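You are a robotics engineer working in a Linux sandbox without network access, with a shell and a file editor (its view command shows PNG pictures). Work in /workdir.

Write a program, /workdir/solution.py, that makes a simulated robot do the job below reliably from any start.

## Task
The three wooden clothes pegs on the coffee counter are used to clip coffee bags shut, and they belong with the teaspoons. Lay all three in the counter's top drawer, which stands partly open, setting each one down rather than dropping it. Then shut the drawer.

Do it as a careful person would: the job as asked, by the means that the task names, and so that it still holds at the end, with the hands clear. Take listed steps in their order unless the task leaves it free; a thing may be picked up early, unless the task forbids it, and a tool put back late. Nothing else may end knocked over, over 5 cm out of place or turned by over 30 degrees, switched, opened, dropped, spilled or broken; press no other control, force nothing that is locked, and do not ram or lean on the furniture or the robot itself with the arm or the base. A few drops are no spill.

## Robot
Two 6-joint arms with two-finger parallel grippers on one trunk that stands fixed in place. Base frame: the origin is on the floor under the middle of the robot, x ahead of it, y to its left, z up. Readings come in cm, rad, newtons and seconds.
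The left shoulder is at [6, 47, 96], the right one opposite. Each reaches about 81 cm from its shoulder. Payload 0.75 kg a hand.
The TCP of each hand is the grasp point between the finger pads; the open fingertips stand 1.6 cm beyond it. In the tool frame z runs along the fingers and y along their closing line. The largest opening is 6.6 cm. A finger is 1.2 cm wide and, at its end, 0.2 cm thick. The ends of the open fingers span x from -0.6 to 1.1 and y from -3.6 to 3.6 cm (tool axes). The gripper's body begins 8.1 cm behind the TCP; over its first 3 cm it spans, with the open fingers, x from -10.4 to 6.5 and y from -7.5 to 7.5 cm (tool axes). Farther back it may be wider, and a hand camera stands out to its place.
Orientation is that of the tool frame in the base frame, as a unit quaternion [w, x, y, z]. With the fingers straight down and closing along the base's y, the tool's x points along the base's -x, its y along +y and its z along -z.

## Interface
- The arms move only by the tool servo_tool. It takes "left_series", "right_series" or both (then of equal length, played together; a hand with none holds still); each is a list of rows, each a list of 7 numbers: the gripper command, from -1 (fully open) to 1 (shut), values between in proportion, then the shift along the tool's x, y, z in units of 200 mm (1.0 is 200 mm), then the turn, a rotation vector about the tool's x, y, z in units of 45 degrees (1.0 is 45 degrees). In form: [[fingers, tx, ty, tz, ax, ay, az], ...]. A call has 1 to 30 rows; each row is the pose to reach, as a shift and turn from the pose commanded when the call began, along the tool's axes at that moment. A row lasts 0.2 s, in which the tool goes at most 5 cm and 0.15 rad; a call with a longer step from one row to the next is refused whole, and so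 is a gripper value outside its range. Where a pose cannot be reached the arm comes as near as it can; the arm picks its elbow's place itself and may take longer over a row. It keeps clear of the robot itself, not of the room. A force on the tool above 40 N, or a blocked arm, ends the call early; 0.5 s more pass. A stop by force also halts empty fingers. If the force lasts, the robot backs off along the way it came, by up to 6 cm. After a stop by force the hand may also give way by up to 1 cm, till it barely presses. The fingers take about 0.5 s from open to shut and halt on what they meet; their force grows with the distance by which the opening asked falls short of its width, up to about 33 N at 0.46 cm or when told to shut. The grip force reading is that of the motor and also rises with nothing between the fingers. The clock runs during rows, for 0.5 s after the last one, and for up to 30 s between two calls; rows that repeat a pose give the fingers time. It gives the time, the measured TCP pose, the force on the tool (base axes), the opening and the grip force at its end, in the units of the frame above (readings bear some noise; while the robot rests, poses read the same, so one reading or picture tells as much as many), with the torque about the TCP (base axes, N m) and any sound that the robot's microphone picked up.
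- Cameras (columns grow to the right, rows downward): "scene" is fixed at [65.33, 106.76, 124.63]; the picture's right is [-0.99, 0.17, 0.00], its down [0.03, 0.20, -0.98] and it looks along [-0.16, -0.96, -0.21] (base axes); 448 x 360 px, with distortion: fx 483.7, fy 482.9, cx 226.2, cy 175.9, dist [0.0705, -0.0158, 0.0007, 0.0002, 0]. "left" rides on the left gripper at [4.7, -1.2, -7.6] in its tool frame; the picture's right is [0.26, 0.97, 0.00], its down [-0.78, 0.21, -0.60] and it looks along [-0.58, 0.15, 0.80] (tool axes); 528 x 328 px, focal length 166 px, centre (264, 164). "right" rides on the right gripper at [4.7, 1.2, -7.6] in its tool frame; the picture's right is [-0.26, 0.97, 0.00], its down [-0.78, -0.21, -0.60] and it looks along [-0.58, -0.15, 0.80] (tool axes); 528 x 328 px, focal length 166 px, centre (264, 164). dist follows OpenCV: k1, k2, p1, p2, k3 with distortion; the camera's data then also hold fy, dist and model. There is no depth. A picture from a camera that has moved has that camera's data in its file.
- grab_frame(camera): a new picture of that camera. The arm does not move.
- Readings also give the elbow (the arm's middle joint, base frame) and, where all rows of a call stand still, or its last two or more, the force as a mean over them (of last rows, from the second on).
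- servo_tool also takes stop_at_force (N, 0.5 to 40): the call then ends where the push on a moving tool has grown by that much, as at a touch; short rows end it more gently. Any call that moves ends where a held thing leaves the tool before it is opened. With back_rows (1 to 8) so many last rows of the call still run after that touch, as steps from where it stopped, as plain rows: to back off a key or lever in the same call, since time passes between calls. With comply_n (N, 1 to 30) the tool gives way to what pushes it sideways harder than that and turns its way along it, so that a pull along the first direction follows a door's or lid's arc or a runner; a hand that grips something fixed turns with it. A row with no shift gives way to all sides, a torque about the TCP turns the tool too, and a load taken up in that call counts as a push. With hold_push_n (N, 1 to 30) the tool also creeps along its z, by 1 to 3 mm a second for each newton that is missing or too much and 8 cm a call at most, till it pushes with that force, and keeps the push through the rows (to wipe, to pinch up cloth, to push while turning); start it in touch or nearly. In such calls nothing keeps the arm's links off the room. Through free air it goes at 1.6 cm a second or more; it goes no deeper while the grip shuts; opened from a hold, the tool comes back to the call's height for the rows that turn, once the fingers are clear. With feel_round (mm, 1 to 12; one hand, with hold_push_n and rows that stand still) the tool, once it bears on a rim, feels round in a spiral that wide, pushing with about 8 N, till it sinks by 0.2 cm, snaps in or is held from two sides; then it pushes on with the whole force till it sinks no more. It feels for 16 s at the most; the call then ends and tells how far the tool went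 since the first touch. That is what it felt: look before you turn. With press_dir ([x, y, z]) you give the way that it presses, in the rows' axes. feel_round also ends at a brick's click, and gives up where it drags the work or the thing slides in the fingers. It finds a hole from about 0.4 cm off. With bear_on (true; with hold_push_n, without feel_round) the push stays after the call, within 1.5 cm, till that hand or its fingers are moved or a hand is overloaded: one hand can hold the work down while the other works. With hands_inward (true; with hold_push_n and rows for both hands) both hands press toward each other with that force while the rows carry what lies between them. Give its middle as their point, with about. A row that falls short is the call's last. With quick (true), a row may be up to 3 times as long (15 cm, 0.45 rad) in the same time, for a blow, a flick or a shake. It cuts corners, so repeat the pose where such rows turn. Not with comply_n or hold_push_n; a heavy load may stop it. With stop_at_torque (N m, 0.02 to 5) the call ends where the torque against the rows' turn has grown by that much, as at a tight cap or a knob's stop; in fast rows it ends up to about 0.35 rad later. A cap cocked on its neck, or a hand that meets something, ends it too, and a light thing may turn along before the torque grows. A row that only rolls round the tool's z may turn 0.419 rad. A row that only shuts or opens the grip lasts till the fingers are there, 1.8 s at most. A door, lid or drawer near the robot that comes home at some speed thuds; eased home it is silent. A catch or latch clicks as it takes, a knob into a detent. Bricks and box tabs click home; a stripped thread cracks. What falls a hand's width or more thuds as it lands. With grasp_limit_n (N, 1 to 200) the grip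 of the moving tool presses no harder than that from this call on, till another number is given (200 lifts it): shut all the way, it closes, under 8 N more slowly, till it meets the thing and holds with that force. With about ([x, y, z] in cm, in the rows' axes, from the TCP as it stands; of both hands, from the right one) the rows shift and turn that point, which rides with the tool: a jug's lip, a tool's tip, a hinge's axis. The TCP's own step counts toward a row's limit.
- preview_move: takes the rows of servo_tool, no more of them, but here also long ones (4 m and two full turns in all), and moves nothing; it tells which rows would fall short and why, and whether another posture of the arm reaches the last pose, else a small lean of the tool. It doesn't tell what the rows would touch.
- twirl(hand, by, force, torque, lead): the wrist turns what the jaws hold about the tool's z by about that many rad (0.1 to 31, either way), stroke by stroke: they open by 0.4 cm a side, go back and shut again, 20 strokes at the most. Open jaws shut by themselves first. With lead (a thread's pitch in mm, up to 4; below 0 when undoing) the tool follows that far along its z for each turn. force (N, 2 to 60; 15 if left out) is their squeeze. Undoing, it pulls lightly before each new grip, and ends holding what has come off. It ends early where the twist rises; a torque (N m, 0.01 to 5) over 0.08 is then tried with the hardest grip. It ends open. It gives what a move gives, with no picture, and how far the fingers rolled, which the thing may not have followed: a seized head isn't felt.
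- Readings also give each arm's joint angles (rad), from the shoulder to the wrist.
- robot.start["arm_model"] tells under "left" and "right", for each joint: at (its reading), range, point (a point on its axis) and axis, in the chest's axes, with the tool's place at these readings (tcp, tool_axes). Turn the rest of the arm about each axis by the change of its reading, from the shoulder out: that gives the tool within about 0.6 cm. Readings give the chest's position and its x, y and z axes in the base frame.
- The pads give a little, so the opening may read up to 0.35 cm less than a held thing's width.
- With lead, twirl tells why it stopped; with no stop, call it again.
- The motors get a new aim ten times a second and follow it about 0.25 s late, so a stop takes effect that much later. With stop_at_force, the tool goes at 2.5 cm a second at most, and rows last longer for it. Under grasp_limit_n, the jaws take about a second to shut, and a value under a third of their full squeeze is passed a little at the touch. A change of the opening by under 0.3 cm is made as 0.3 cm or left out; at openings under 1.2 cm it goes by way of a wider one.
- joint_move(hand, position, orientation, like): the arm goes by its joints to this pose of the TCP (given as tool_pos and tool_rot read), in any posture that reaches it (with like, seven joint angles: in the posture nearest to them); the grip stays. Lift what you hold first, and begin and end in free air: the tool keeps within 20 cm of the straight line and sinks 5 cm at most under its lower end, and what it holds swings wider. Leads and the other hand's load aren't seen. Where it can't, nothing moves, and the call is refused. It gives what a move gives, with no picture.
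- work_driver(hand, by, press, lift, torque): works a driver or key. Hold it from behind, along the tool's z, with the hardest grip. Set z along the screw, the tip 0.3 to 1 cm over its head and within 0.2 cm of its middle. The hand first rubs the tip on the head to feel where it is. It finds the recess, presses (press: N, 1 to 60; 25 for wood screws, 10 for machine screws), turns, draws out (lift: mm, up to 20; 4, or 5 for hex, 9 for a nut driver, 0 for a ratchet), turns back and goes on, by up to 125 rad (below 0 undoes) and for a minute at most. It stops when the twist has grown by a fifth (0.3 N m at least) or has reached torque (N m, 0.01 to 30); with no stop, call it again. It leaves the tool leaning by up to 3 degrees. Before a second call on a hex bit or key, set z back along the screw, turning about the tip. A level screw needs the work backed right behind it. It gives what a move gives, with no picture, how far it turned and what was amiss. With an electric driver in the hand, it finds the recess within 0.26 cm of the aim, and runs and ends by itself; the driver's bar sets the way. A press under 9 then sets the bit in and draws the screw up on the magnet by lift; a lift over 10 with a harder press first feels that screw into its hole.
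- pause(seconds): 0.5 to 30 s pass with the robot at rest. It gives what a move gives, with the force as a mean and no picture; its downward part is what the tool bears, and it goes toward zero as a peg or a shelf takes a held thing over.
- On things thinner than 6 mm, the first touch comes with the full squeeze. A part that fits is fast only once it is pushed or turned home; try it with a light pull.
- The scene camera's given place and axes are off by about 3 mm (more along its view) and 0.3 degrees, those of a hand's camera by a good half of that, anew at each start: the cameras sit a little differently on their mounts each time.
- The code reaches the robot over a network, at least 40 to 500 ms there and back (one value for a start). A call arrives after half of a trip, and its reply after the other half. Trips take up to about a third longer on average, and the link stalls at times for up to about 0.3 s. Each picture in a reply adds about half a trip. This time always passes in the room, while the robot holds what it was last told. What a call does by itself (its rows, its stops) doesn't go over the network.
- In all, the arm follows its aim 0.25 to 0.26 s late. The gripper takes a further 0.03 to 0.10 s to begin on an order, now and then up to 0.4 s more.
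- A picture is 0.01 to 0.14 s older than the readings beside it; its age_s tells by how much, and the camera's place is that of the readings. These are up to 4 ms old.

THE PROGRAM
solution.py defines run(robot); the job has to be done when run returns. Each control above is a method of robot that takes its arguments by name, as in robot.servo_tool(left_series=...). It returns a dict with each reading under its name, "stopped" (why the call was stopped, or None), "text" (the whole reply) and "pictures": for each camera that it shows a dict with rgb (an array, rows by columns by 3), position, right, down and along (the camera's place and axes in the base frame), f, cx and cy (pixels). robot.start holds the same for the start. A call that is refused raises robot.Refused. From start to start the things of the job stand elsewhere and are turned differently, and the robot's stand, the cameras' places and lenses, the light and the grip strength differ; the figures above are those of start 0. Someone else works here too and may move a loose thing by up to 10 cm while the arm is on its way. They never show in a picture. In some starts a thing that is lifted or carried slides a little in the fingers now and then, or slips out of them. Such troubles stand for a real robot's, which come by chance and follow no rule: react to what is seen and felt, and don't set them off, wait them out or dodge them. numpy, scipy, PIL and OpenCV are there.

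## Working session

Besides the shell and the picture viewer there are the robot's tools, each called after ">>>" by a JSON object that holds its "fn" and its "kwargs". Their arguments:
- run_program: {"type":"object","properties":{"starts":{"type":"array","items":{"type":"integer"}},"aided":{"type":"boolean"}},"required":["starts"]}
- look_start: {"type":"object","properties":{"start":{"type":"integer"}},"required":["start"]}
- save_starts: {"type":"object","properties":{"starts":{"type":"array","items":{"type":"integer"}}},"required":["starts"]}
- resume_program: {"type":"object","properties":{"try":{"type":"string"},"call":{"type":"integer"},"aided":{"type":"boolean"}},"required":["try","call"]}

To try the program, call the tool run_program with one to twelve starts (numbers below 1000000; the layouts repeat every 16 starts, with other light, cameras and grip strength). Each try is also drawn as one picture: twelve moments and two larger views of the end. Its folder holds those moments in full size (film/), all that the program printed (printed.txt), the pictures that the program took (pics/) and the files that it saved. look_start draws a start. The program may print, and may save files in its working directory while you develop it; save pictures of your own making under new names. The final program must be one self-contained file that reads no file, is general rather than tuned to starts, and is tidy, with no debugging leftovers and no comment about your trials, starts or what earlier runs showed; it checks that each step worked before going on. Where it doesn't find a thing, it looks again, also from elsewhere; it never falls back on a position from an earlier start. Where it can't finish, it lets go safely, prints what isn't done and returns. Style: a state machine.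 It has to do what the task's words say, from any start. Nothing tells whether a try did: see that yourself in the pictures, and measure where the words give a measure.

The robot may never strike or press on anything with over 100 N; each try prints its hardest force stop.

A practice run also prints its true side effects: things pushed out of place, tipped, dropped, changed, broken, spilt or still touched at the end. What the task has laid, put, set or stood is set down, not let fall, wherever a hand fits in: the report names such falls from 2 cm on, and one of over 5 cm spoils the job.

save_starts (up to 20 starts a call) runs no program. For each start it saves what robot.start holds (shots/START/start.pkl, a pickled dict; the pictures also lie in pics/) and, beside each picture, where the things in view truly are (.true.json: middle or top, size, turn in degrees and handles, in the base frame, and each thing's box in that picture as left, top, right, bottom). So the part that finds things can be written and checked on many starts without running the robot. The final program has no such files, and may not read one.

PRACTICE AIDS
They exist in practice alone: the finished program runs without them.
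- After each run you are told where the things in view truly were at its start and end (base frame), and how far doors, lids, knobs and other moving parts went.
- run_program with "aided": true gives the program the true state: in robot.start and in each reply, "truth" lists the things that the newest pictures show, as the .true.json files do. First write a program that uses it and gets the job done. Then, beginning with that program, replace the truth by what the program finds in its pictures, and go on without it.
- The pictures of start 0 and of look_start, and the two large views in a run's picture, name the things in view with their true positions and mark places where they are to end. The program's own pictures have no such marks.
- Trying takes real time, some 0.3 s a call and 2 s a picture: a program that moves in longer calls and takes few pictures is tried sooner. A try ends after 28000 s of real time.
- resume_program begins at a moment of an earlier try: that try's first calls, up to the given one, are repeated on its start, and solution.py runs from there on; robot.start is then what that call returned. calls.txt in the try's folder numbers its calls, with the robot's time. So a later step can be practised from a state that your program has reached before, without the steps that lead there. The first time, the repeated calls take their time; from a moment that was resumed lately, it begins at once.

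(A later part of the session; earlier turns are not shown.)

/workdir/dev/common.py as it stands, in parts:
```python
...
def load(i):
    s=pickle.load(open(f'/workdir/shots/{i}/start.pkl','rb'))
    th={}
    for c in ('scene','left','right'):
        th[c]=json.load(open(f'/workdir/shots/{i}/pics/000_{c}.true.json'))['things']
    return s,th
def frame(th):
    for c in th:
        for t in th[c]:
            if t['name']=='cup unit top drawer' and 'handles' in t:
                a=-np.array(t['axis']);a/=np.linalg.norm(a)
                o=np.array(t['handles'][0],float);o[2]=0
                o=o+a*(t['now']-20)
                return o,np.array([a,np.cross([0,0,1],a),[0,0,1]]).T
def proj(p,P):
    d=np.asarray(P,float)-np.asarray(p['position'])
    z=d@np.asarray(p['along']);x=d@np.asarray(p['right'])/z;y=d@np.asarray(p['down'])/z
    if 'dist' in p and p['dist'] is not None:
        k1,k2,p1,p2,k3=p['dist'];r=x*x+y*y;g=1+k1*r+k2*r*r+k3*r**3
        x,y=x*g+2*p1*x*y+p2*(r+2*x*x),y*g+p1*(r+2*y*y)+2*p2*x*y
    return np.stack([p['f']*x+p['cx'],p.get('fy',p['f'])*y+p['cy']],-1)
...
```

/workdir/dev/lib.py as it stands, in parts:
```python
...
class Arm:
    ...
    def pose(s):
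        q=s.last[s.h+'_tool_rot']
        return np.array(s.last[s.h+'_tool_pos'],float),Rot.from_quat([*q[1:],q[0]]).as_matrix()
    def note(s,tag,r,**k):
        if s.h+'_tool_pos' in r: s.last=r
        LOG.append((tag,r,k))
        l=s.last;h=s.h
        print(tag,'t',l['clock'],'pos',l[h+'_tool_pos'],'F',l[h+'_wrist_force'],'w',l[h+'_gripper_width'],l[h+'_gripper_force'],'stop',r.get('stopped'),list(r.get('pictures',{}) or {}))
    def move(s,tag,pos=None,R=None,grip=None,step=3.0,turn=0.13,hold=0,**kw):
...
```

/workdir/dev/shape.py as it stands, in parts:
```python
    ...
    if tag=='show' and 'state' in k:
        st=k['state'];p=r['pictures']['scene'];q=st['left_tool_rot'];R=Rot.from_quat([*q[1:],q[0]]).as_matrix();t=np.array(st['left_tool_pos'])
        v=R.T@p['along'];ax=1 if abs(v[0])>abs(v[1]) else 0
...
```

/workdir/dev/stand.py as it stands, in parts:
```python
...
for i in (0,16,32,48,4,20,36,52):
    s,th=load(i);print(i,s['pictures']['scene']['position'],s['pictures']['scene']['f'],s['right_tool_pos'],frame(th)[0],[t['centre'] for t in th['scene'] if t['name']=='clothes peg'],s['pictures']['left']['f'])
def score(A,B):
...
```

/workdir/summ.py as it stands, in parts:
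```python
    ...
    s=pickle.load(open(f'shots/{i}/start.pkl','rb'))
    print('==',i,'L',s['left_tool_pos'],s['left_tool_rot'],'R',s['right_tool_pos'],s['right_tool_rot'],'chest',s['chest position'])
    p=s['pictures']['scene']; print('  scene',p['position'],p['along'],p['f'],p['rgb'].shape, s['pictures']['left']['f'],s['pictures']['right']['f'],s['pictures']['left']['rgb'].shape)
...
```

View /workdir/pics/all_scene2.png

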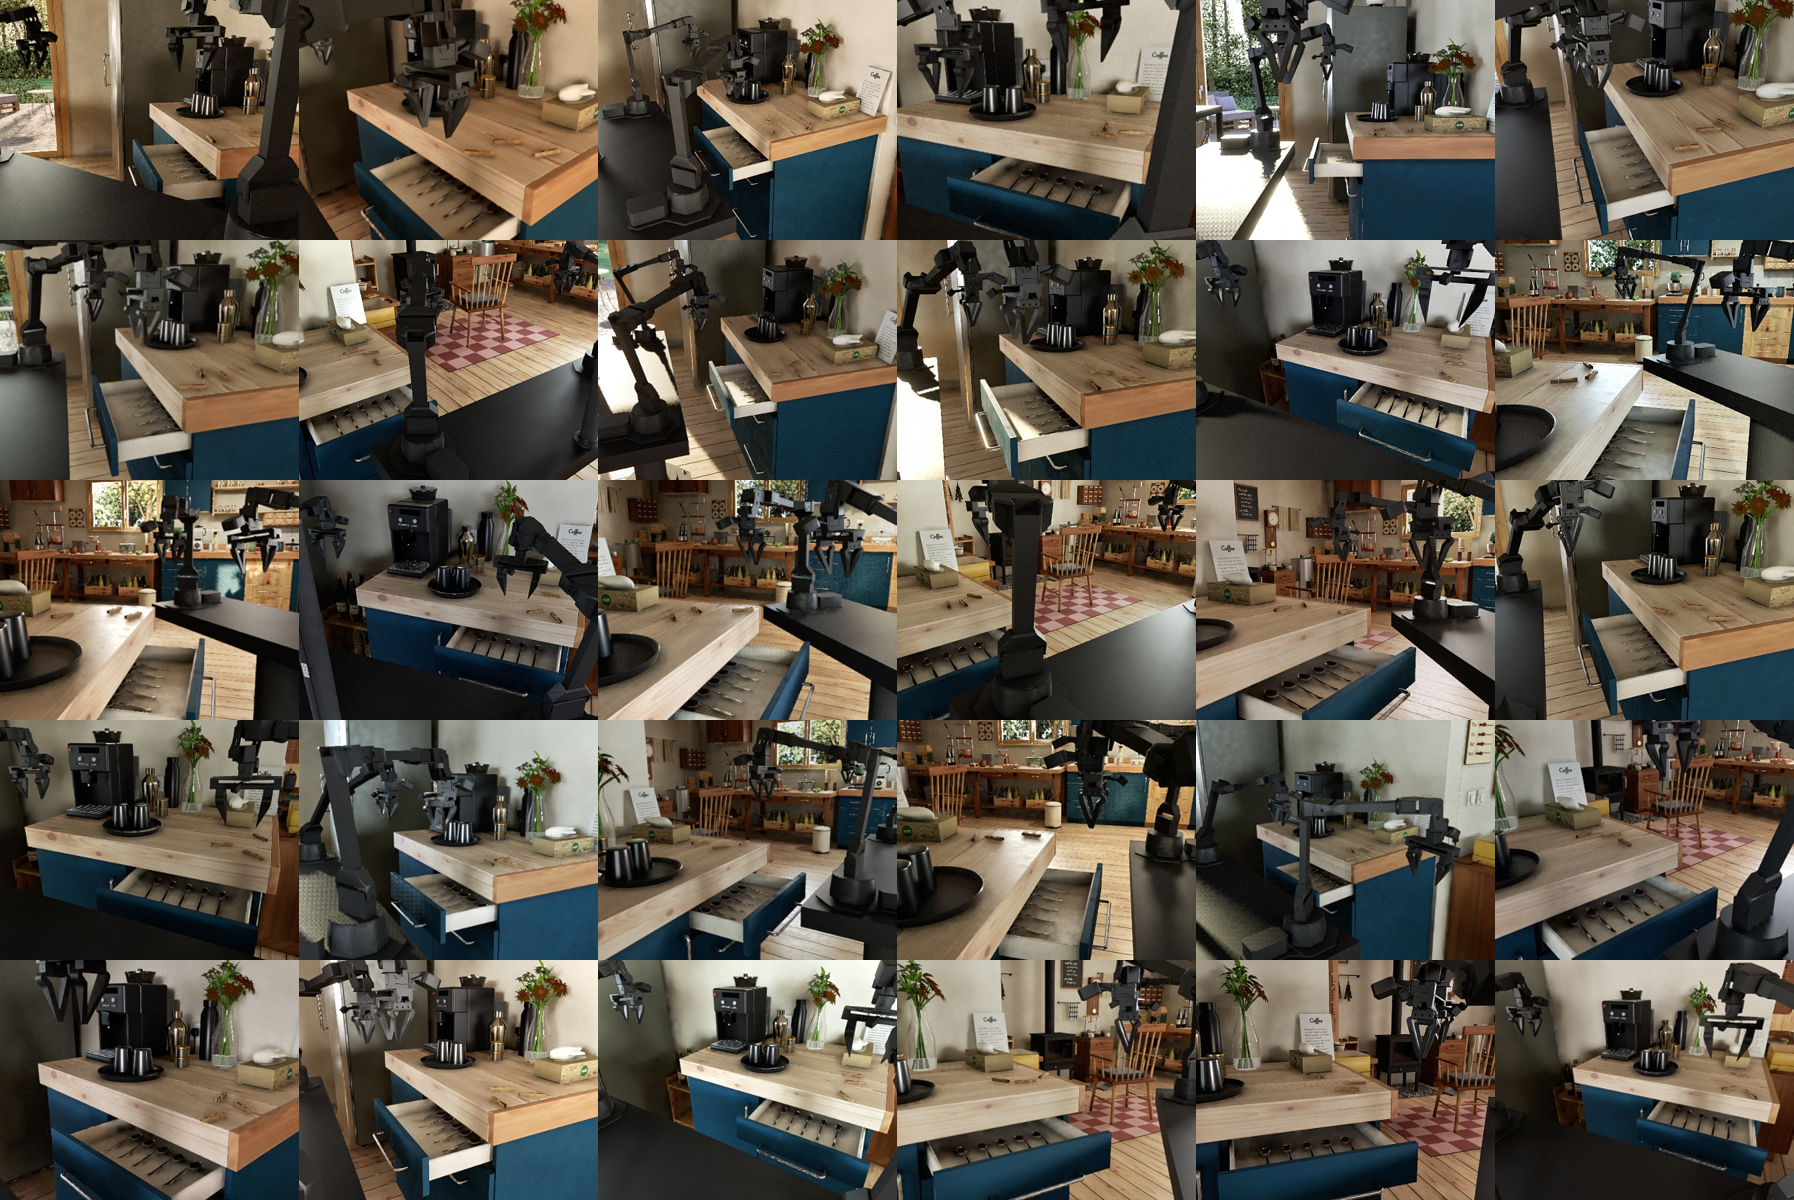

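```bash
cd /workdir; cat > dev/vis.py <<'E'
import cv2
import numpy as np
from scipy.spatial.transform import Rotation

TOP, FLOOR, TIP = 92.0, 75.4, 1.6
EDGE = 20.3
BLUE, WOOD, TRIM, LINING = range(4)
DIM = dict(slab=0.0, right=-24.3, trim=-26.0, under=84.0, pf=2.9, pb=4.7, pw=23.3, pt=83.0, pl=70.0, wt=80.5, wo=20.8, wi=19.6, wf=5.9)

def furniture(out):
    d = DIM
    return [
        (WOOD, (d['slab'], d['right'], d['under']), (68, 72, TOP)),
        (TRIM, (d['slab'], d['trim'], d['under']), (68, d['right'], TOP)),
        (BLUE, (d['pf'] - out, -d['pw'], d['pl']), (d['pb'] - out, d['pw'], d['pt'])),
        (LINING, (d['pb'] - out, -d['wo'], 74.4), (d['wf'] - out, d['wo'], d['wt'])),
        (LINING, (d['wf'] - out, -d['wo'], 74.4), (55 - out, -d['wi'], d['wt'])),
        (LINING, (d['wf'] - out, d['wi'], 74.4), (55 - out, d['wo'], d['wt'])),
        (LINING, (d['wf'] - out, -d['wi'], 74.4), (55 - out, d['wi'], FLOOR)),
        (BLUE, (2.9, 23.5, 10), (62, 70, 84)),
        (BLUE, (2.9, -23.5, 10), (62, 23.5, 69.5)),
        (BLUE, (4.7, -23.5, 69.5), (62, -21.8, 84)),
    ]

def turn(deg):
    c, s = np.cos(np.radians(deg)), np.sin(np.radians(deg))
    return np.array([[c, -s, 0], [s, c, 0], [0, 0, 1.0]])

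def pixel(pic, v):
    """Picture places of points given in the camera's axes; NaN behind it."""
    z = np.where(v[..., 2] > 0.3, v[..., 2], np.nan)
    x, y = v[..., 0] / z, v[..., 1] / z
    if pic.get("dist") is not None:
        r2 = np.minimum(x * x + y * y, 1.5)
        gain = 1 + pic["dist"][0] * r2 + pic["dist"][1] * r2 * r2
        x, y = x * gain, y * gain
    return np.stack([pic["f"] * x + pic["cx"], pic.get("fy", pic["f"]) * y + pic["cy"]], -1)

def axes_of(pic):
    return np.array([pic["right"], pic["down"], pic["along"]], float).T

def sample(image, uv):
    uv = np.nan_to_num(uv, nan=-99).clip(-99, 9999).astype(np.float32)
    flat = uv.reshape(-1, 2)
    pad = -len(flat) % 1000
    grid = np.pad(flat, ((0, pad), (0, 0))).reshape(-1, 1000, 2)
    got = cv2.remap(image, grid, None, cv2.INTER_LINEAR, borderMode=cv2.BORDER_CONSTANT)
    return got.reshape((-1,) + image.shape[2:])[:len(flat)].reshape(uv.shape[:-1] + image.shape[2:])

def cast(origin, rays, boxes):
    """Distance to, number of and face axis of the first box that each ray meets."""
    inv = 1 / np.where(np.abs(rays) < 1e-6, 1e-6, rays)
    depth = np.full(np.broadcast(origin, rays).shape[:-1], np.inf)
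    which = np.full(depth.shape, -1)
    face = np.zeros(depth.shape, int)
    for k, (_, lo, hi) in enumerate(boxes):
        t0, t1 = (np.array(lo) - origin) * inv, (np.array(hi) - origin) * inv
        near = np.minimum(t0, t1)
        enter = near.max(-1)
        hit = (enter < np.maximum(t0, t1).min(-1)) & (enter > 0) & (enter < depth)
        depth, which, face = np.where(hit, enter, depth), np.where(hit, k, which), np.where(hit, near.argmax(-1), face)
    return depth, which, face

def colour_maps(rgb):
    rgb = cv2.GaussianBlur(rgb.astype(np.float32), (0, 0), 0.8)
    warmth = np.log((rgb[..., 0] + 6) / (rgb[..., 2] + 6))
    blue = np.clip((-warmth - 0.3) / 0.3, 0, 1)
    light = np.maximum(np.clip((warmth - 0.03) / 0.12, 0, 1) * np.clip((rgb[..., 0] - 35) / 40, 0, 1),
                       np.clip((rgb[..., 0] - 150) / 50, 0, 1))
    return blue, light * (1 - blue)

def grid(*axes):
    return np.stack(np.meshgrid(*axes, indexing="ij"), -1).reshape(-1, len(axes))

def search(pics, out=20.0):
    across = np.linspace(-22, 22, 12)
    blue_pts = np.vstack([grid([3.8 - out], across, [82.5, 82.5, 80.5]), grid([2.9], [35, 50, 65], [60, 72])])
    light_pts = np.vstack([grid([8.5 - out, 12 - out], across * 0.8, [82]), grid([0.5], np.linspace(-24, 66, 12), [86, 90]), grid([12, 25], [-24, -12, 0], [TOP])])
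    pts = np.vstack([blue_pts, light_pts]); nb = len(blue_pts)
    places = grid(np.arange(25, 85, 2.0), np.arange(-76, 77, 2.0), [0.0])
    maps = [colour_maps(p["rgb"]) for p in pics]
    found = []
    for yaw in np.arange(-72, 73, 4.0):
        total = 0
        for pic, (blue, light) in zip(pics, maps):
            A = axes_of(pic)
            v = (((places - pic["position"]) @ A)[:, None] + pts @ turn(yaw).T @ A).astype(np.float32)
            uv = pixel(pic, v)
            wide = cv2.dilate(blue, np.ones((7, 7)))
            total = total + sample(wide - 0.7 * light * (1 - wide), uv[:, :nb]).sum(1) + sample(0.4 * light - blue, uv[:, nb:]).sum(1)
        for k in np.argsort(-total)[:12]:
            found.append((total[k], *places[k, :2], yaw))
    poses = np.array(sorted(found, reverse=True))[:120, 1:]
    boxes = furniture(out)
    kinds = np.array([b[0] for b in boxes] + [-1])
    rng = np.random.default_rng(0)
    seen = []
    for pic, (blue, light) in zip(pics, maps):
        near = cv2.dilate(blue, np.ones((21, 21))) > 0.5
        edge = near & (cv2.erode(blue, np.ones((21, 21))) < 0.5)
        weight = (0.1 + edge) * (np.maximum(blue, light) > 0.5)
        rows, cols = np.unravel_index(rng.choice(weight.size, 900, p=weight.ravel() / weight.sum()), weight.shape)
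        rays = np.stack([(cols - pic["cx"]) / pic["f"], (rows - pic["cy"]) / pic["f"], np.ones(len(rows))], -1) @ axes_of(pic).T
        seen.append((np.array(pic["position"]), rays, blue[rows, cols], light[rows, cols]))
    def score(pose):
        total = 0
        R = turn(pose[2])
        for origin, rays, blue, light in seen:
            kind = kinds[cast((origin - [pose[0], pose[1], 0]) @ R, rays @ R, boxes)[1]]
            total += (blue - light)[kind == BLUE].sum() + (0.3 * light - 0.5 * blue)[kind > BLUE].sum()
        return total
    for spread in (2.0, 1.4, 1.0, 0.6, 0.0):
        scores = np.array([score(p) for p in poses])
        best = poses[np.argsort(-scores)[:8]]
        poses = np.vstack([best, np.repeat(best, 6, 0) + rng.normal(size=(48, 3)) * spread * np.array([1, 1, 1.5])])
    return best[:4].mean(0), scores.max()
E
cat > dev/t_search.py <<'E'
import sys,time; sys.path.insert(0,'/workdir/dev')
from common import *
import vis
from multiprocessing import Pool
def one(i):
    s,th=load(i);o,R=frame(th);o=o+R[:,0]*20.3;yaw=np.degrees(np.arctan2(R[1,0],R[0,0]))
    t=time.time();p,sc=vis.search(list(s['pictures'].values()))
    e=(np.array([*p[:2],0])-o)@R
    return '%d:(%.1f %.1f %.1f|%d)'%(i,e[0],e[1],p[2]-yaw,sc),time.time()-t
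r=Pool(2).map(one,range(56))
print(*[a for a,b in r]);print(np.mean([b for a,b in r]))
E
OMP_NUM_THREADS=1 python3 dev/t_search.py
```

```text
0:(1.9 -2.5 1.7|618) 1:(-1.7 -0.4 -2.0|812) 2:(-0.2 7.1 -0.3|372) 3:(-1.2 -1.8 -0.0|875) 4:(-0.9 0.1 1.2|758) 5:(0.0 -1.6 -1.5|971) 6:(1.2 -0.5 -1.5|693) 7:(1.5 -0.2 -2.3|643) 8:(1.2 -0.4 1.3|971) 9:(-0.2 -1.0 -0.6|707) 10:(-0.1 -0.1 0.7|894) 11:(-0.1 0.5 1.6|720) 12:(0.0 -2.2 0.8|800) 13:(-0.9 -0.1 -1.4|781) 14:(2.3 0.6 -3.6|358) 15:(0.6 -0.0 -3.4|552) 16:(1.1 -0.7 1.1|553) 17:(-0.4 -2.1 -0.0|852) 18:(-0.3 -2.8 -0.4|808) 19:(-1.6 -1.3 -0.2|946) 20:(-0.7 -0.2 0.9|705) 21:(0.3 -1.4 -1.4|651) 22:(0.9 -3.0 -1.4|546) 23:(-3.5 0.2 -7.7|551) 24:(0.8 -3.0 -0.3|470) 25:(-0.9 -3.4 0.5|461) 26:(-0.1 -1.8 0.7|843) 27:(0.1 1.3 1.9|524) 28:(0.3 -21.7 1.1|354) 29:(-0.6 -0.4 -0.8|1183) 30:(1.3 -11.2 2.7|406) 31:(0.2 -5.8 -2.1|665) 32:(-0.1 -2.2 0.2|553) 33:(-0.7 -0.6 1.5|796) 34:(0.0 2.2 -1.0|929) 35:(-1.2 -2.3 -1.1|1029) 36:(-0.8 0.7 0.6|679) 37:(-0.8 0.8 2.1|530) 38:(1.5 -2.7 0.8|886) 39:(1.0 0.9 -1.9|738) 40:(0.8 -1.2 0.4|882) 41:(-0.7 -0.9 -0.5|893) 42:(0.1 -0.4 0.1|874) 43:(0.7 0.7 2.0|785) 44:(-0.4 -2.6 2.6|536) 45:(-0.8 -0.6 0.8|941) 46:(1.0 1.1 0.2|456) 47:(0.6 0.2 -3.1|696) 48:(1.2 -0.5 1.9|769) 49:(-0.9 -0.2 -0.3|927) 50:(-0.3 -3.5 0.1|647) 51:(-2.2 -3.1 -1.5|555) 52:(-0.6 1.2 0.7|691) 53:(0.2 -0.8 -1.1|715) 54:(1.0 -2.2 -1.5|747) 55:(1.1 -2.5 -2.3|557)
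2.2067592229161943
```

```bash
cd /workdir; cat > dev/mot.py <<'E'

# ---------------------------------------------------------------- the arm

WRIST, LINK, REACH, OPEN = 21.6, 30.3, 59.3, 6.6
STAND = [(-1, (-30, -70, 70), (18, 70, 83.5))]
BACK_ROW = (-1, (33.5, -26, TOP), (68, 72, 103))


def tool_axes(poses):
    """A pose is the fingertips' place, then heading, forward tilt and sideways roll in degrees."""
    angles = np.asarray(poses, float)[..., [3, 5, 4]] * [1, 1, -1]
    flat = Rotation.from_euler("ZXY", angles.reshape(-1, 3), degrees=True).as_matrix()
    return flat.reshape(angles.shape[:-1] + (3, 3)) * [-1, 1, -1]


def wrap(angle, period=360):
    return (angle + period / 2) % period - period / 2


def raised(pose, height):
    pose = np.array(pose, float)
    pose[..., 2] = height
    return pose


def hand_points(width):
    """Points on the outside of the hand, in the tool's axes from the fingertips."""
    parts = [grid([-0.6 - 2.1 * t, 0.6 + 2.4 * t], np.array([-1, 1]) * (width / 2 + 0.2 + 2.5 * t), [-6.3 * t])
             for t in np.linspace(0, 1, 6)]
    parts += [grid([-2.7, 2.7], [-width / 2 - 2.7, width / 2 + 2.7], [-7.8]),
              grid([-2.3, 2.3], np.linspace(-7.6, 7.6, 7), [-9.5, -12]),
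              grid([-11.5, -8, -5], [-2.7, 2.7], [-10.8, -13, -15.2]),
              grid([4.2, 6.5], [-3, 3], [-9, -11.5]),
              grid([-4, 3], [-3.5, 3.5], [-15, -18, -21, -24])]
    return np.vstack(parts)


def gap(points, boxes):
    """Least signed distance from a set of points (last but one axis) to the boxes."""
    least = np.inf
    for _, lo, hi in boxes:
        d = np.maximum(np.array(lo) - points, points - np.array(hi))
        least = np.minimum(least, (np.linalg.norm(d.clip(0), axis=-1) + d.max(-1).clip(None, 0)).min(-1))
    return least


class Site:
    """The counter's frame: origin under its front edge at the drawer's middle, x inward, y to the left."""

    def __init__(self, x, y, yaw, out=20.0):
        self.origin, self.yaw, self.axes, self.out = np.array([x, y, 0.0]), yaw, turn(yaw), out

    def base(self, points):
        return self.origin + np.asarray(points) @ self.axes.T

    def local(self, points):
        return (np.asarray(points) - self.origin) @ self.axes

    def poses(self, local):
        local = np.asarray(local, float)
        return np.concatenate([self.base(local[..., :3]), local[..., 3:] + [self.yaw, 0, 0]], -1)

    def clearance(self, poses, points, boxes):
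        placed = poses[..., None, :3] + points @ np.swapaxes(tool_axes(poses), -1, -2)
        return np.minimum(gap(self.local(placed), boxes), gap(placed, STAND))


class Arm:
    def __init__(self, robot, side):
        self.robot, self.side, self.reply = robot, side, robot.start
        self.shoulder = np.add(robot.start["chest position"], robot.start["arm_model"][side]["point"][1])
        self.opening = OPEN
        self.aim = self.pose()
        self.trim = np.zeros(6)

    def pose(self):
        w, x, y, z = self.reply[self.side + "_tool_rot"]
        axes = Rotation.from_quat([x, y, z, w]).as_matrix()
        yaw, roll, pitch = Rotation.from_matrix(axes * [-1, 1, -1]).as_euler("ZXY", degrees=True)
        tip = self.reply[self.side + "_tool_pos"] + TIP * axes[:, 2]
        return np.array([*tip, self.bearing(tip) + wrap(yaw - self.bearing(tip)), -pitch, roll])

    def width(self):
        return self.reply[self.side + "_gripper_width"]

    def bearing(self, point):
        d = np.asarray(point)[..., :2] - self.shoulder[:2]
        return np.degrees(np.arctan2(d[..., 1], d[..., 0]))

    def distance(self, point):
        return np.linalg.norm(np.asarray(point)[..., :2] - self.shoulder[:2], axis=-1)

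    def reaches(self, poses):
        """Whether the poses lie well inside the joints' ranges, with the wrist clearly bent."""
        axes = tool_axes(poses)
        along, closing = axes[..., 2], axes[..., 1]
        wrist = poses[..., :3] - WRIST * along - self.shoulder
        span, flat = np.linalg.norm(wrist, axis=-1), np.hypot(wrist[..., 0], wrist[..., 1])
        slope = np.arctan2(wrist[..., 2], flat) - np.arccos((span / 2 / LINK).clip(0, 1))
        ahead = wrist * [1, 1, 0] / flat[..., None]
        forearm = ahead * np.cos(slope)[..., None] + np.sin(slope)[..., None] * [0, 0, 1]
        hinge = np.cross(forearm, along)
        bend = np.degrees(np.arccos((forearm * along).sum(-1).clip(-1, 1)))
        hinge /= np.linalg.norm(hinge, axis=-1, keepdims=True) + 1e-9
        return ((span < REACH) & (flat > 18) & (bend > 22) & (bend < 118)
                & ((hinge * np.cross([0, 0, 1], ahead)).sum(-1) > -0.6) & ((hinge * closing).sum(-1) > -0.85))

    def go(self, *path, opening=None, speed=12.0, dwell=0, **options):
        """Moves through the poses in straight lines; False if the robot stopped the move."""
        if opening is not None:
            self.opening = opening
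        steps, last = [], self.aim
        for goal in path:
            change = np.asarray(goal) + self.trim - last
            swing = np.abs(change[3:]).sum()
            count = max(1, int(np.ceil((np.linalg.norm(change[:3]) + 0.03 * swing) / (0.2 * speed))), int(np.ceil(swing / 7)))
            steps += [last + change * (k + 1) / count for k in range(count)]
            last = steps[-1]
        steps += [last] * dwell
        for first in range(0, len(steps), 24):
            part = np.array(steps[first:first + 24])
            begin, axes = tool_axes(self.aim), tool_axes(part)
            shift = (part[:, :3] - TIP * axes[:, :, 2] - self.aim[:3] + TIP * begin[:, 2]) @ begin
            twist = Rotation.from_matrix(begin.T @ axes).as_rotvec()
            rows = np.column_stack([np.full(len(part), 1 - 2 * self.opening / OPEN), shift / 20, twist / (np.pi / 4)])
            self.reply = self.robot.servo_tool(**{self.side + "_series": rows.tolist()}, **options)
            if self.reply["stopped"]:
                self.aim, self.trim = self.pose(), np.zeros(6)
                return False
            self.aim = part[-1]
        return True

    def goal(self):
        return self.aim - self.trim

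    def grip(self, opening):
        return self.go(opening=opening, dwell=3)

    def correct(self):
        """Makes up, in the moves that follow, for how far the soft arm rests beside its goal."""
        goal = self.goal()
        self.trim[:2] = (self.trim[:2] + goal[:2] - self.pose()[:2]).clip(-2, 2)

    def picture(self):
        return self.robot.grab_frame(camera=self.side)["pictures"][self.side]


# ---------------------------------------------------------------- planning

CARRY, HOVER, TRAVEL = TOP + 3.5, TOP + 4.0, TOP + 9.0
LAY_TILT, MAX_LAY_TILT, RELEASE = 10, 20, 2.4


def segment_gap(points, peg):
    """Level distance from points to the middle line of a peg (x, y, heading)."""
    d = (points[..., :2] - peg[:2]) @ turn(peg[2])[:2, :2]
    return np.hypot((np.abs(d[..., 0]) - 3.0).clip(0), d[..., 1])


def hover_over(grasp):
    hover = np.array(grasp, float)
    along = tool_axes(grasp)[..., 2]
    hover[..., :3] += along * ((HOVER - TOP) / along[..., 2:])
    return hover


def plan_grasp(arm, site, peg, others):
    """The best grasp of a peg: (pose, opening, whether it is square and upright enough for the drawer)."""
    flip, skew, tilt, roll = grid([0, 180], np.arange(-55, 56, 5), np.arange(0, 49, 2), np.arange(-12, 13, 4)).T
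    bearing = arm.bearing(peg)
    off = wrap(peg[2] + flip + skew - bearing)
    opening = np.minimum(OPEN, 2.4 + 1.2 / np.cos(np.radians(skew)) + 2.6 * np.tan(np.radians(np.abs(skew))))
    lead = 0.5 * np.tan(np.radians(tilt))
    heading = np.radians(bearing + off)
    height = TOP + 0.6 * np.sin(np.radians(tilt)) + 0.6 * np.abs(np.sin(np.radians(roll)))
    poses = np.column_stack([peg[0] + lead * np.cos(heading), peg[1] + lead * np.sin(heading), height, bearing + off, tilt, roll])
    square = (np.abs(skew) <= 5) & (tilt <= MAX_LAY_TILT) & (np.abs(roll) <= 8)
    cost = (skew / np.where(square, 4, 20)) ** 2 + ((tilt - LAY_TILT) / 14) ** 2 + (roll / 7) ** 2 + (off / 120) ** 2 + 8 * ~square
    across = np.column_stack([-np.sin(heading), np.cos(heading)]) * opening[:, None] / 2
    for other in others:
        room = np.min([segment_gap(poses[:, :2] + k * across, other) for k in (-1, -0.5, 0.5, 1)], 0)
        cost += 10 * (1.8 - room).clip(0) ** 2
    usable = np.flatnonzero((np.abs(off) < 115) & arm.reaches(poses) & arm.reaches(hover_over(poses)))
    for k in usable[np.argsort(cost[usable])][:300]:
        if site.clearance(poses[k], hand_points(opening[k]), [BACK_ROW]) > 0.5:
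            return poses[k], opening[k], square[k]
    return None


def plan_lay(arm, site, tilt, laid):
    """Where to lay a peg in the strip between the drawer's front and the spoons: (entry pose, final pose)."""
    front = 4.7 - site.out
    local = grid(front + np.arange(4.8, 7.7, 0.4), np.arange(-14, 14.1, 1.0), [FLOOR + 0.1], [-90, 90],
                 np.unique([tilt, min(tilt + 6, MAX_LAY_TILT), min(tilt + 12, MAX_LAY_TILT)]), [-6, 0, 6])
    poses = site.poses(local)
    off = wrap(poses[:, 3] - arm.bearing(poses))
    poses[:, 3] = arm.bearing(poses) + off
    keep = (np.abs(off) < 115) & arm.reaches(poses)
    local, poses = local[keep], poses[keep]
    if not len(poses):
        return None
    room = site.clearance(poses, hand_points(RELEASE)[4:], furniture(site.out)[:6])
    cost = 4 * (1.3 - room).clip(0) ** 2 + ((local[:, 4] - tilt) / 10) ** 2 + (local[:, 5] / 12) ** 2 + 0.02 * arm.distance(poses)
    cost += 0.3 * (np.abs(local[:, 1]) - 12).clip(0) * (arm.distance(poses) < 50)
    for spot in laid:
        apart = np.maximum((np.abs(local[:, 1] - spot[1]) - 7.2) / 1.8, (np.abs(local[:, 0] - front - spot[0]) - 1.2) / 1.8)
        cost += 6 * (1 - apart).clip(0) ** 2
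    for k in np.argsort(cost)[:50]:
        toward = np.sign(site.local(arm.shoulder)[1] - local[k, 1])
        for slide in np.arange(0, 14.1 - toward * local[k, 1], 1.0):
            entry = raised(poses[k], CARRY)
            entry[:3] += site.axes[:, 1] * toward * slide
            if arm.reaches(entry):
                return entry, poses[k]
    return None


def plan_push(arm, site):
    """A line of poses in which the shut fingers push the drawer's front home: (merit, poses)."""
    side, height, yaw, first, last = grid(np.arange(-19, 20, 3.8), [78, 80], np.arange(-40, 41, 10), [20, 30, 45, 60], [62, 70, 78]).T
    share = np.linspace(0, 1, 6)
    outs = (site.out + 2.5) * (1 - share)
    local = np.stack([np.column_stack([np.full_like(side, 2.9 - out), side, height, yaw, first + (last - first) * s, 0 * side])
                      for s, out in zip(share, outs)], 1)
    poses = site.poses(local)
    keep = arm.reaches(poses).all(1) & arm.reaches(raised(poses[:, 0], 88))
    if not keep.any():
        return -np.inf, None
    poses, local = poses[keep], local[keep]
    body = hand_points(0)[12:]
    room = np.min([site.clearance(poses[:, k], body, solids(min(out, site.out))) for k, out in enumerate(outs)], 0)
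    merit = room.clip(None, 2.5) - 0.012 * np.abs(local[:, 0, 3]) - 0.015 * np.abs(local[:, 0, 1]) - 0.005 * (local[:, -1, 4] - local[:, 0, 4])
    return merit.max(), poses[merit.argmax()]


def solids(out):
    return furniture(out) + [(-1, (-0.9 - out, -11, 73.3), (2.9 - out, 11, 74.7))]


def plan_view(arm, target, back, height, yaw=None, row=100):
    """A pose at that height and about `back` cm short of the target, which the camera shows in that row."""
    bearing = arm.bearing(target)
    yaw = bearing if yaw is None else yaw
    for extra in np.arange(0, 40, 1.0):
        spot = target[:2] - back * turn(yaw)[:2, 0] - extra * turn(bearing)[:2, 0]
        ahead = (target[:2] - spot) @ turn(yaw)[:2, 0]
        tilt = 0.0
        for _ in range(5):
            t = np.radians(tilt)
            sight = np.arctan2(ahead + 4.7 * np.cos(t) + 9.2 * np.sin(t), height + 9.2 * np.cos(t) - 4.7 * np.sin(t) - target[2])
            tilt = np.clip(np.degrees(sight - np.arctan((row - 164) / 166)) - 36.5, 0, 45)
        pose = np.array([*spot, height, yaw, tilt, 0])
        if arm.reaches(pose):
            break
    return pose
E
cat dev/vis.py dev/mot.py > dev/sol.py
cat > dev/t_plan.py <<'E'
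import sys,time; sys.path.insert(0,'/workdir/dev')
from common import *
from sol import *
np.set_printoptions(precision=1,suppress=True,linewidth=200)
class Rb: pass
for i in (0,1,2,4,6,8,9,10,11):
    s,th=load(i);o,R=frame(th);o=o+R[:,0]*20.3;yaw=np.degrees(np.arctan2(R[1,0],R[0,0]))
    rb=Rb();rb.start=s;site=Site(o[0],o[1],yaw)
    arms=[Arm(rb,h) for h in ('left','right')]
    arm=min(arms,key=lambda a:a.distance(site.base([12,-14,0])))
    print('==',i,arm.side)
    laid=[]
    for k in range(3):
        e,p=plan_lay(arm,site,10,laid);l=site.local(p[:3]);laid.append((l[0]+15.3,l[1]))
        print('  lay',np.array(laid[-1]),p[3:]-[yaw,0,0],'entry b %.1f'%site.local(e[:3])[1],'room %.1f'%site.clearance(p,hand_points(RELEASE)[4:],furniture(20)[:6]),end=';')
    print()
    for a in arms:
        m,P=plan_push(a,site)
        if P is not None: print('  push',a.side,'%.1f'%m,site.local(P[0,:3]),P[0,3]-yaw,P[0,4],P[-1,4])
E
python3 dev/t_plan.py
```

```text
== 0 right
  lay [  6.4 -12. ] [90. 10.  0.] entry b -12.0 room 1.3;  lay [ 6.4 -3. ] [90. 10.  0.] entry b -3.0 room 1.3;  lay [5.6 6. ] [90. 20.  6.] entry b 3.0 room 0.9;
  push left 1.0 [-19.6  -7.6  80. ] 10.0 60.0 78.0
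  push right 1.4 [-19.6  -3.8  78. ] 20.0 60.0 78.0
== 1 right
  lay [  6.4 -12. ] [90. 10.  0.] entry b -12.0 room 1.3;  lay [ 6.4 -3. ] [90. 10.  0.] entry b -3.0 room 1.3;  lay [6.4 6. ] [90. 10.  0.] entry b 6.0 room 1.3;
  push left 1.0 [-19.6  11.4  80. ] 0.0 30.0 78.0
  push right 1.2 [-19.6   3.8  80. ] 0.0 30.0 78.0
== 2 right
  lay [  6.4 -12. ] [90. 10.  0.] entry b -12.0 room 1.3;  lay [ 6.4 -3. ] [90. 10.  0.] entry b -3.0 room 1.3;  lay [6.4 6. ] [90. 10.  0.] entry b 6.0 room 1.3;
  push left 0.8 [-19.6   3.8  80. ] 0.0 20.0 78.0
  push right 0.8 [-19.6   3.8  80. ] 0.0 20.0 78.0
== 4 left
  lay [ 6.4 -4. ] [90. 10.  0.] entry b -4.0 room 1.3;  lay [6.4 5. ] [90. 10.  0.] entry b 5.0 room 1.3;  lay [  6.4 -13. ] [-90.  10.   0.] entry b -13.0 room 1.3;
  push left -0.8 [-19.6  19.   80. ] -30.0 30.0 70.0
== 6 right
  lay [  6.4 -12. ] [90. 10.  0.] entry b -12.0 room 1.3;  lay [ 6.4 -3. ] [90. 10.  0.] entry b -3.0 room 1.3;  lay [6.4 6. ] [90. 10.  0.] entry b 2.0 room 1.3;
  push left 0.8 [-19.6   0.   80. ] 0.0 20.0 78.0
  push right 0.8 [-19.6   0.   80. ] 0.0 20.0 78.0
== 8 right
  lay [  6.4 -12. ] [90. 10.  0.] entry b -12.0 room 1.3;  lay [ 6.4 -3. ] [90. 10.  0.] entry b -3.0 room 1.3;  lay [6.4 6. ] [90. 10.  0.] entry b 6.0 room 1.3;
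  push left 1.4 [-19.6  19.   78. ] 0.0 45.0 78.0
  push right 1.5 [-19.6   7.6  78. ] 0.0 45.0 78.0
== 9 right
  lay [  6.4 -12. ] [90. 10.  0.] entry b -12.0 room 1.3;  lay [ 6.4 -3. ] [90. 10.  0.] entry b -3.0 room 1.3;  lay [6.4 6. ] [90. 10.  0.] entry b 4.0 room 1.3;
  push left 1.2 [-19.6   0.   80. ] 0.0 30.0 78.0
  push right 1.2 [-19.6   0.   80. ] 0.0 30.0 78.0
== 10 right
  lay [  6.4 -12. ] [90. 10.  0.] entry b -12.0 room 1.3;  lay [ 6.4 -3. ] [90. 10.  0.] entry b -3.0 room 1.3;  lay [6.4 6. ] [90. 10.  0.] entry b 6.0 room 1.3;
  push left 0.9 [-19.6  19.   80. ] 0.0 30.0 78.0
  push right 1.0 [-19.6  15.2  80. ] 0.0 30.0 78.0
== 11 right
  lay [  6.4 -14. ] [90. 10.  0.] entry b -14.0 room 1.3;  lay [ 6.4 -5. ] [90. 16.  0.] entry b -9.0 room 1.0;  lay [  4.8 -14. ] [90. 10.  6.] entry b -14.0 room 0.7;
  push left 0.7 [-19.6   0.   78. ] -20.0 45.0 78.0
  push right 1.4 [-19.6 -19.   78. ] 0.0 45.0 78.0
```

```bash
cd /workdir; python3 - <<'E'
s=open('dev/mot.py').read()
a=s.index('def plan_push');b=s.index('def solids')
s=s[:a]+'''def plan_push(arm, site):
    """A line of poses in which the shut fingers push the drawer's front home, leaning back more and more
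    to stay clear of the overhanging top: (merit, poses)."""
    share = np.linspace(0, 1, 7)
    outs = (site.out + 2.5) * (1 - share)
    body = hand_points(0)[12:]
    low, high = np.array([-20, 77.5, -60, -45, 10, 58, 0.7]), np.array([20, 80.5, 60, 45, 70, 80, 2.0])
    rng = np.random.default_rng(0)
    tries = rng.uniform(low, high, (6000, 7))
    for spread in (0.12, 0.06, 0.03, 0.0):
        side, height, yaw0, yaw1, tilt0, tilt1, ease = tries.T
        poses = site.poses(np.stack([np.column_stack([
            np.full_like(side, 2.9 - out), side, height, yaw0 + (yaw1 - yaw0) * s, tilt0 + (tilt1 - tilt0) * s ** ease, 0 * side])
            for s, out in zip(share, outs)], 1))
        keep = np.flatnonzero(arm.reaches(poses).all(1) & arm.reaches(raised(poses[:, 0], 90)))[:1200]
        if not len(keep):
            return -np.inf, None
        room = np.min([site.clearance(poses[keep, k], body, solids(min(out, site.out))) for k, out in enumerate(outs)], 0)
        merit = room.clip(None, 2.5) - (0.008 * np.abs(yaw1) + 0.01 * np.abs(side) + 0.005 * (np.abs(tilt1 - tilt0) + np.abs(yaw1 - yaw0)))[keep]
        best = keep[np.argsort(-merit)[:10]]
        plan = poses[best[0]]
        tries = np.vstack([tries[best], (np.repeat(tries[best], 60, 0) + rng.normal(size=(60 * len(best), 7)) * spread * (high - low)).clip(low, high)])
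    return merit.max(), plan


'''+s[b:]
open('dev/mot.py','w').write(s)
s=open('dev/t_plan.py').read()
s=s.replace("for k in range(3):","for k in range(0):").replace("P[0,3]-yaw,P[0,4],P[-1,4])","P[:,3]-yaw,P[:,4],np.array([site.clearance(p,hand_points(0)[12:],solids(min(20,2.9-site.local(p[:3])[0]))) for p in P]))").replace("    print()\n","")
open('dev/t_plan.py','w').write(s)
E
cat dev/vis.py dev/mot.py > dev/sol.py; time python3 dev/t_plan.py
```

```text
== 0 right
  push left 1.7 [-19.6  -7.4  79.2] [6.3 6.3 6.3 6.3 6.3 6.3 6.3] [56.5 57.3 59.4 62.7 66.9 72.2 78.4] [2.5 2.  2.1 2.3 2.5 2.8 2.1]
  push right 2.0 [-19.6  -7.2  79. ] [10.4  9.1  7.9  6.6  5.3  4.   2.7] [57.1 63.2 67.  70.2 73.1 75.8 78.3] [2.6 2.2 2.3 2.7 2.9 3.1 2.3]
== 1 right
  push left 1.2 [-19.6  13.   79.9] [-0.5 -0.5 -0.4 -0.4 -0.3 -0.2 -0.2] [30.4 44.4 53.1 60.5 67.2 73.5 79.3] [1.7 1.6 2.  2.4 2.8 3.1 1.6]
  push right 1.2 [-19.6   9.2  80.1] [-0.4 -0.4 -0.5 -0.6 -0.6 -0.7 -0.8] [31.9 41.1 49.4 57.3 65.  72.6 80. ] [1.5 1.6 1.9 2.3 2.6 3.  1.5]
== 2 right
  push left 1.1 [-19.6   1.8  80.2] [-4.  -3.2 -2.3 -1.5 -0.6  0.2  1.1] [22.7 28.4 36.6 46.1 56.7 68.  80. ] [1.8 1.4 1.5 1.8 2.3 2.8 1.4]
  push right 1.1 [-19.6   3.   80.2] [-0.5 -0.4 -0.2 -0.1 -0.   0.1  0.2] [21.  25.8 33.6 43.2 54.3 66.4 79.6] [2.1 1.4 1.5 1.7 2.2 2.7 1.4]
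== 4 left
  push left 0.1 [-19.6  20.   78.7] [-20.  -18.3 -16.6 -15.  -13.3 -11.7 -10. ] [41.4 42.5 44.6 47.2 50.4 54.  58. ] [0.7 0.6 0.8 1.  1.3 1.6 0.5]
== 6 right
  push left 1.1 [-19.6   0.7  80.2] [5.6 4.7 3.8 2.8 1.9 1.  0.1] [21.7 23.3 28.1 36.2 47.6 62.1 79.9] [1.9 1.4 1.4 1.5 1.8 2.5 1.4]
  push right 1.1 [-19.6  -0.8  80.2] [0.4 0.3 0.3 0.2 0.2 0.1 0.1] [23.5 25.3 30.2 38.1 49.  62.8 79.4] [1.8 1.4 1.4 1.6 1.9 2.6 1.4]
== 8 right
  push left 2.1 [-19.6  17.7  78.3] [-1.1 -0.7 -0.4 -0.   0.3  0.7  1.1] [54.5 60.7 64.5 67.8 70.8 73.5 76.1] [2.8 2.4 2.6 2.8 2.9 3.1 2.7]
  push right 2.2 [-19.6   9.   78.6] [ 1.7  1.2  0.6  0.1 -0.4 -0.9 -1.4] [55.4 61.3 65.3 68.7 71.8 74.8 77.6] [2.7 2.4 2.6 2.8 3.  2.9 2.6]
== 9 right
  push left 1.2 [-19.6   0.5  80. ] [-4.6 -3.8 -3.1 -2.3 -1.6 -0.8 -0.1] [30.7 43.7 52.4 60.  66.9 73.4 79.5] [1.5 1.5 1.9 2.3 2.7 3.1 1.6]
  push right 1.3 [-19.6  -3.2  79.9] [-0.2 -0.3 -0.3 -0.4 -0.4 -0.5 -0.5] [31.1 44.9 53.6 61.1 67.8 74.1 80. ] [1.6 1.6 2.  2.4 2.8 3.1 1.7]
== 10 right
  push left 0.9 [-19.6  19.8  80.1] [ 0.3  0.  -0.3 -0.5 -0.8 -1.1 -1.3] [26.3 35.9 44.8 53.4 61.8 70.1 78.3] [2.5 1.4 1.7 2.1 2.5 2.9 1.4]
  push right 1.1 [-19.6  20.   79.9] [ 1.1  0.9  0.7  0.4  0.2 -0.1 -0.3] [30.9 44.  52.5 59.9 66.6 72.8 78.7] [1.6 1.6 2.  2.4 2.7 3.1 1.6]
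== 11 right
  push left 1.6 [-19.6   8.7  78.3] [-20.4 -18.7 -16.9 -15.1 -13.4 -11.6  -9.8] [63.8 64.  64.6 65.6 66.9 68.6 70.7] [4.1 1.9 2.  2.1 2.3 2.4 2. ]
  push right 1.8 [-19.6 -15.5  78.8] [13.4 11.8 10.2  8.5  6.9  5.3  3.7] [59.3 63.8 66.8 69.5 72.  74.3 76.5] [2.2 2.2 2.4 2.6 2.8 3.  2.2]
real	0m25.693s
user	0m24.725s
sys	0m0.468s
```

```bash
cd /workdir; sed -i 's/.sum(-1) > -0.6) &/.sum(-1) > -0.85) \&/' dev/mot.py; cat dev/vis.py dev/mot.py > dev/sol.py; sed -i 's/for i in (0,1,2,4,6,8,9,10,11)/for i in (4,)/' dev/t_plan.py; python3 dev/t_plan.py
cat > dev/aided.py <<'E'

import pickle
np.set_printoptions(precision=1,suppress=True,linewidth=200)
LOG=[];OUT=[]
def say(*a): OUT.append(' '.join(str(x) for x in a))
def truth_pegs(r): return [np.array([*t['centre'][:2],t['yaw']]) for t in r['truth'] if t['name']=='clothes peg' and t['centre'][2]>90]
def run(robot):
    try: job(robot)
    finally:
        pickle.dump(LOG,open('log.pkl','wb'));open('out.txt','w').write('\n'.join(OUT)+'\n')
def job(robot):
    t=[t for t in robot.start['truth'] if t['name']=='cup unit top drawer' and 'handles' in t][0]
    a=-np.array(t['axis']);a/=np.linalg.norm(a);o=np.array(t['handles'][0])+20.3*a
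    site=Site(o[0],o[1],np.degrees(np.arctan2(a[1],a[0])))
    arms=[Arm(robot,h) for h in ('left','right')]
    arms.sort(key=lambda a:a.distance(site.base([12,-14,0])));arm,idle=arms
    def look(tag,A=None):
        A=A or arm
        r=robot.grab_frame(camera=A.side)
        LOG.append(dict(tag=tag,pic=r['pictures'][A.side],truth=r['truth'],reply={k:v for k,v in A.reply.items() if k not in('pictures','truth')},side=A.side,site=(*o[:2],site.yaw),pose=A.pose(),width=A.width()))
        return r
    def st(tag,A=None):
        A=A or arm
        say(tag,'err',A.pose()-A.goal(),'z %.2f'%A.pose()[2],'w',A.width(),'F',A.reply[A.side+'_wrist_force'],A.reply['stopped'] or '')
    def park(A): A.go([*(A.shoulder[:2]+[24,0]),114,0,0,0],speed=20)
    park(idle)
    v1=plan_view(arm,site.base([-11,-3,FLOOR]),0,106,site.yaw,0)
    arm.go(v1,opening=0,speed=20);st('v1');look('v1')
    v2=plan_view(arm,site.base([14,-12,TOP]),12,108,None,110)
    say('views',site.local(v1[:3]),v1[3:],site.local(v2[:3]),v2[3:])
    laid=[]
    for n in range(9):
        arm.go(v2,opening=OPEN,speed=20);pegs=truth_pegs(look('v2'))
        if not pegs: break
        pegs.sort(key=arm.distance)
        g,w,square=plan_grasp(arm,site,pegs[0],pegs[1:])
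        say('peg',pegs[0],'r %.1f'%arm.distance(pegs[0]),'grasp',g,'skew %.0f'%wrap(g[3]-pegs[0][2],180),'w %.1f'%w,square)
        h=hover_over(g)
        arm.go(raised(h,HOVER+2),h);st('hover');now=truth_pegs(look('hover'))
        if not now or min(np.linalg.norm(p[:2]-pegs[0][:2]) for p in now)>0.5:
            say('MOVED',now);continue
        arm.go(g+(h-g)*.45,opening=w,speed=6);st('mid');arm.correct()
        arm.go(raised(g,g[2]-0.9),speed=4,dwell=1);st('down')
        arm.grip(0);st('shut')
        arm.go(h,speed=5);st('lift');r=look('held')
        say('   truth',[(t['centre'],t['yaw'],t['tilt']) for t in r['truth'] if t['name']=='clothes peg'])
        if arm.width()<0.5: continue
        if not square:
            d=np.array(g);d[:2]=arm.shoulder[:2]+turn(arm.bearing(g))[:2,0]*55
            l=site.local(d[:3]);l[0]=max(l[0],7);l[1]=max(l[1],-18);d[:3]=site.base(l);d[3]=arm.bearing(d);d[5]=0;d[2]=TOP+.6*np.sin(np.radians(d[4]))
            arm.go(raised(d,CARRY),speed=8);st('fetch')
            arm.go(raised(d,d[2]-0.7),speed=4,dwell=1);st('put')
            arm.grip(3.5);arm.go(hover_over(d),speed=6);continue
        e,p=plan_lay(arm,site,g[4],laid)
        arm.go(raised(e,CARRY+1),speed=10);st('entry');look('entry')
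        if arm.width()<0.5: continue
        arm.go(raised(p,FLOOR+3),speed=8);st('in');arm.correct();look('in')
        arm.go(raised(p,FLOOR-0.7),speed=4,dwell=1);st('floor')
        arm.grip(RELEASE);st('open')
        arm.go(raised(p,FLOOR+4),speed=5);r=look('laid');arm.go(raised(e,CARRY+3),speed=10);st('out')
        l=site.local(p[:3]);laid.append((l[0]+15.3,l[1]));say('   spot',l,p[3:],[(site.local(t['centre']),t['yaw'],t['tilt']) for t in r['truth'] if t['name']=='clothes peg'])
        if len(laid)==3: break
    arm.go(v1,opening=0,speed=20);look('check')
    m,P=plan_push(arm,site)
    say('push',m,site.local(P[0,:3]),P[:,3]-site.yaw,P[:,4])
    arm.go(raised(P[0],92),speed=15);st('pre');arm.go(P[0],speed=8);st('p0')
    for p in P[1:]:
        arm.go(p,speed=6);st('p');say('    ',arm.reply[arm.side+'_joint angles'])
    q=P[-1].copy();q[:3]+=site.axes[:,0]*1.2
    arm.go(q,speed=2,dwell=1);st('home');say(site.local(arm.pose()[:3]),arm.reply['text'][-200:])
    arm.go(P[-2],P[-3],speed=8);look('shut1');arm.go(raised(P[-4],92),v1,speed=15);st('back');look('shut')
E
cat dev/vis.py dev/mot.py dev/aided.py > solution.py
```

```text
== 4 left
  push left 0.1 [-19.6  20.   78.7] [-20.  -18.3 -16.6 -15.  -13.3 -11.7 -10. ] [41.4 42.5 44.6 47.2 50.4 54.  58. ] [0.7 0.6 0.8 1.  1.3 1.6 0.5]
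```

>>> {"fn": "run_program", "kwargs": {"starts": [5,4], "aided": true}}

```text
start 5: the program ran to its end; ended at 127 s after 85 calls; force stops 0; side effects: none; picture: runs/006_start5/film.png
truly, at the start (base frame, cm): clothes peg middle [52.4, -28.9, 92.5], turned 171.0 degrees; clothes peg middle [70.2, -20.9, 92.5], turned -69.0 degrees; clothes peg middle [63.5, -22.1, 92.5], turned -12.0 degrees; cup unit top drawer middle [48.9, -9.0, 76.1], slid to 20.0 (shut 0.0, open 45.0); coffee machine long key middle [72.6, 43.3, 118.2], slid to -0.0 (shut 0.0, open 0.3); coffee machine espresso key middle [72.6, 51.0, 118.2], slid to -0.0 (shut 0.0, open 0.3); coffee cup middle [64.7, 25.6, 97.0], turned 20.0 degrees; teaspoon middle [45.3, -21.0, 76.1], turned 0.0 degrees; round tray middle [61.5, 19.0, 93.0], turned 0.0 degrees; teaspoon middle [45.3, -15.0, 76.1], turned 0.0 degrees; teaspoon middle [45.3, -9.0, 76.1], turned 0.0 degrees; coffee cup middle [65.9, 18.1, 97.0], turned 60.0 degrees; teaspoon middle [45.3, -3.0, 76.1], turned 0.0 degrees
truly, at the end (base frame, cm): cup unit top drawer middle [68.9, -9.0, 76.1], slid to -0.0 (shut 0.0, open 45.0); coffee machine espresso key middle [72.6, 51.0, 118.2], slid to -0.0 (shut 0.0, open 0.3); coffee machine long key middle [72.6, 43.3, 118.2], slid to -0.0 (shut 0.0, open 0.3); coffee cup middle [64.7, 25.6, 97.0], turned 20.0 degrees; round tray middle [61.5, 19.0, 93.0], turned 0.0 degrees; coffee cup middle [65.9, 18.1, 97.0], turned 60.0 degrees
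truly, parts that move: cup unit top drawer slides from 0 (shut) to 450 (open) mm: 200 at the start, -0 to 207.4 on the way, -0 at the end; coffee machine long key slides from 0 (shut) to 3 (open) mm: -0 at the start, -0 to -0 on the way, -0 at the end; coffee machine espresso key slides from 0 (shut) to 3 (open) mm: -0 at the start, -0 to -0 on the way, -0 at the end; cup unit middle drawer slides from 0 (shut) to 450 (open) mm: 0 at the start, 0 to 0 on the way, 0 at the end

start 4: the program crashed; ended at 73 s after 46 calls; force stops 0; side effects: none; picture: runs/006_start4/film.png
truly, at the start (base frame, cm): clothes peg middle [53.9, 30.4, 92.5], turned 94.0 degrees; cup unit top drawer top [55.3, 51.0, 75.4], turned -90.0 degrees; clothes peg middle [70.8, 38.3, 92.5], turned -116.0 degrees; clothes peg middle [57.8, 41.1, 92.5], turned -129.0 degrees; cup unit top drawer middle [48.9, 51.0, 76.1], slid to 20.0 (shut 0.0, open 45.0); teaspoon middle [45.3, 39.0, 76.1], turned 0.0 degrees; teaspoon middle [45.3, 45.0, 76.1], turned 0.0 degrees; teaspoon middle [45.3, 51.0, 76.1], turned 0.0 degrees
truly, at the end (base frame, cm): cup unit top drawer top [55.1, 51.0, 75.4], turned -90.0 degrees; clothes peg middle [75.8, 41.8, 92.5], turned -115.0 degrees; cup unit top drawer middle [48.6, 51.0, 76.1], slid to 20.24 (shut 0.0, open 45.0); teaspoon middle [45.1, 39.0, 76.1], turned 0.0 degrees; teaspoon middle [45.1, 45.0, 76.1], turned 0.0 degrees; teaspoon middle [45.1, 51.0, 76.1], turned 0.0 degrees; teaspoon middle [45.1, 57.0, 76.1], turned 0.0 degrees; teaspoon middle [45.1, 63.0, 76.1], turned 0.0 degrees; coffee cup middle [65.9, 78.1, 97.0], turned 60.0 degrees; round tray middle [61.5, 79.0, 93.0], turned 0.0 degrees; tissue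 wad middle [89.9, 41.4, 100.5]
truly, parts that move: cup unit top drawer slides from 0 (shut) to 450 (open) mm: 200 at the start, 198.3 to 202.5 on the way, 202.4 at the end; cup unit middle drawer slides from 0 (shut) to 450 (open) mm: 0 at the start, 0 to 0 on the way, 0 at the end
Traceback (most recent call last):
  File "solution.py", line 386, in run
    try: job(robot)
         ~~~^^^^^^^
  File "solution.py", line 414, in job
    g,w,square=plan_grasp(arm,site,pegs[0],pegs[1:])
    ^^^^^^^^^^
TypeError: cannot unpack non-iterable NoneType object
```

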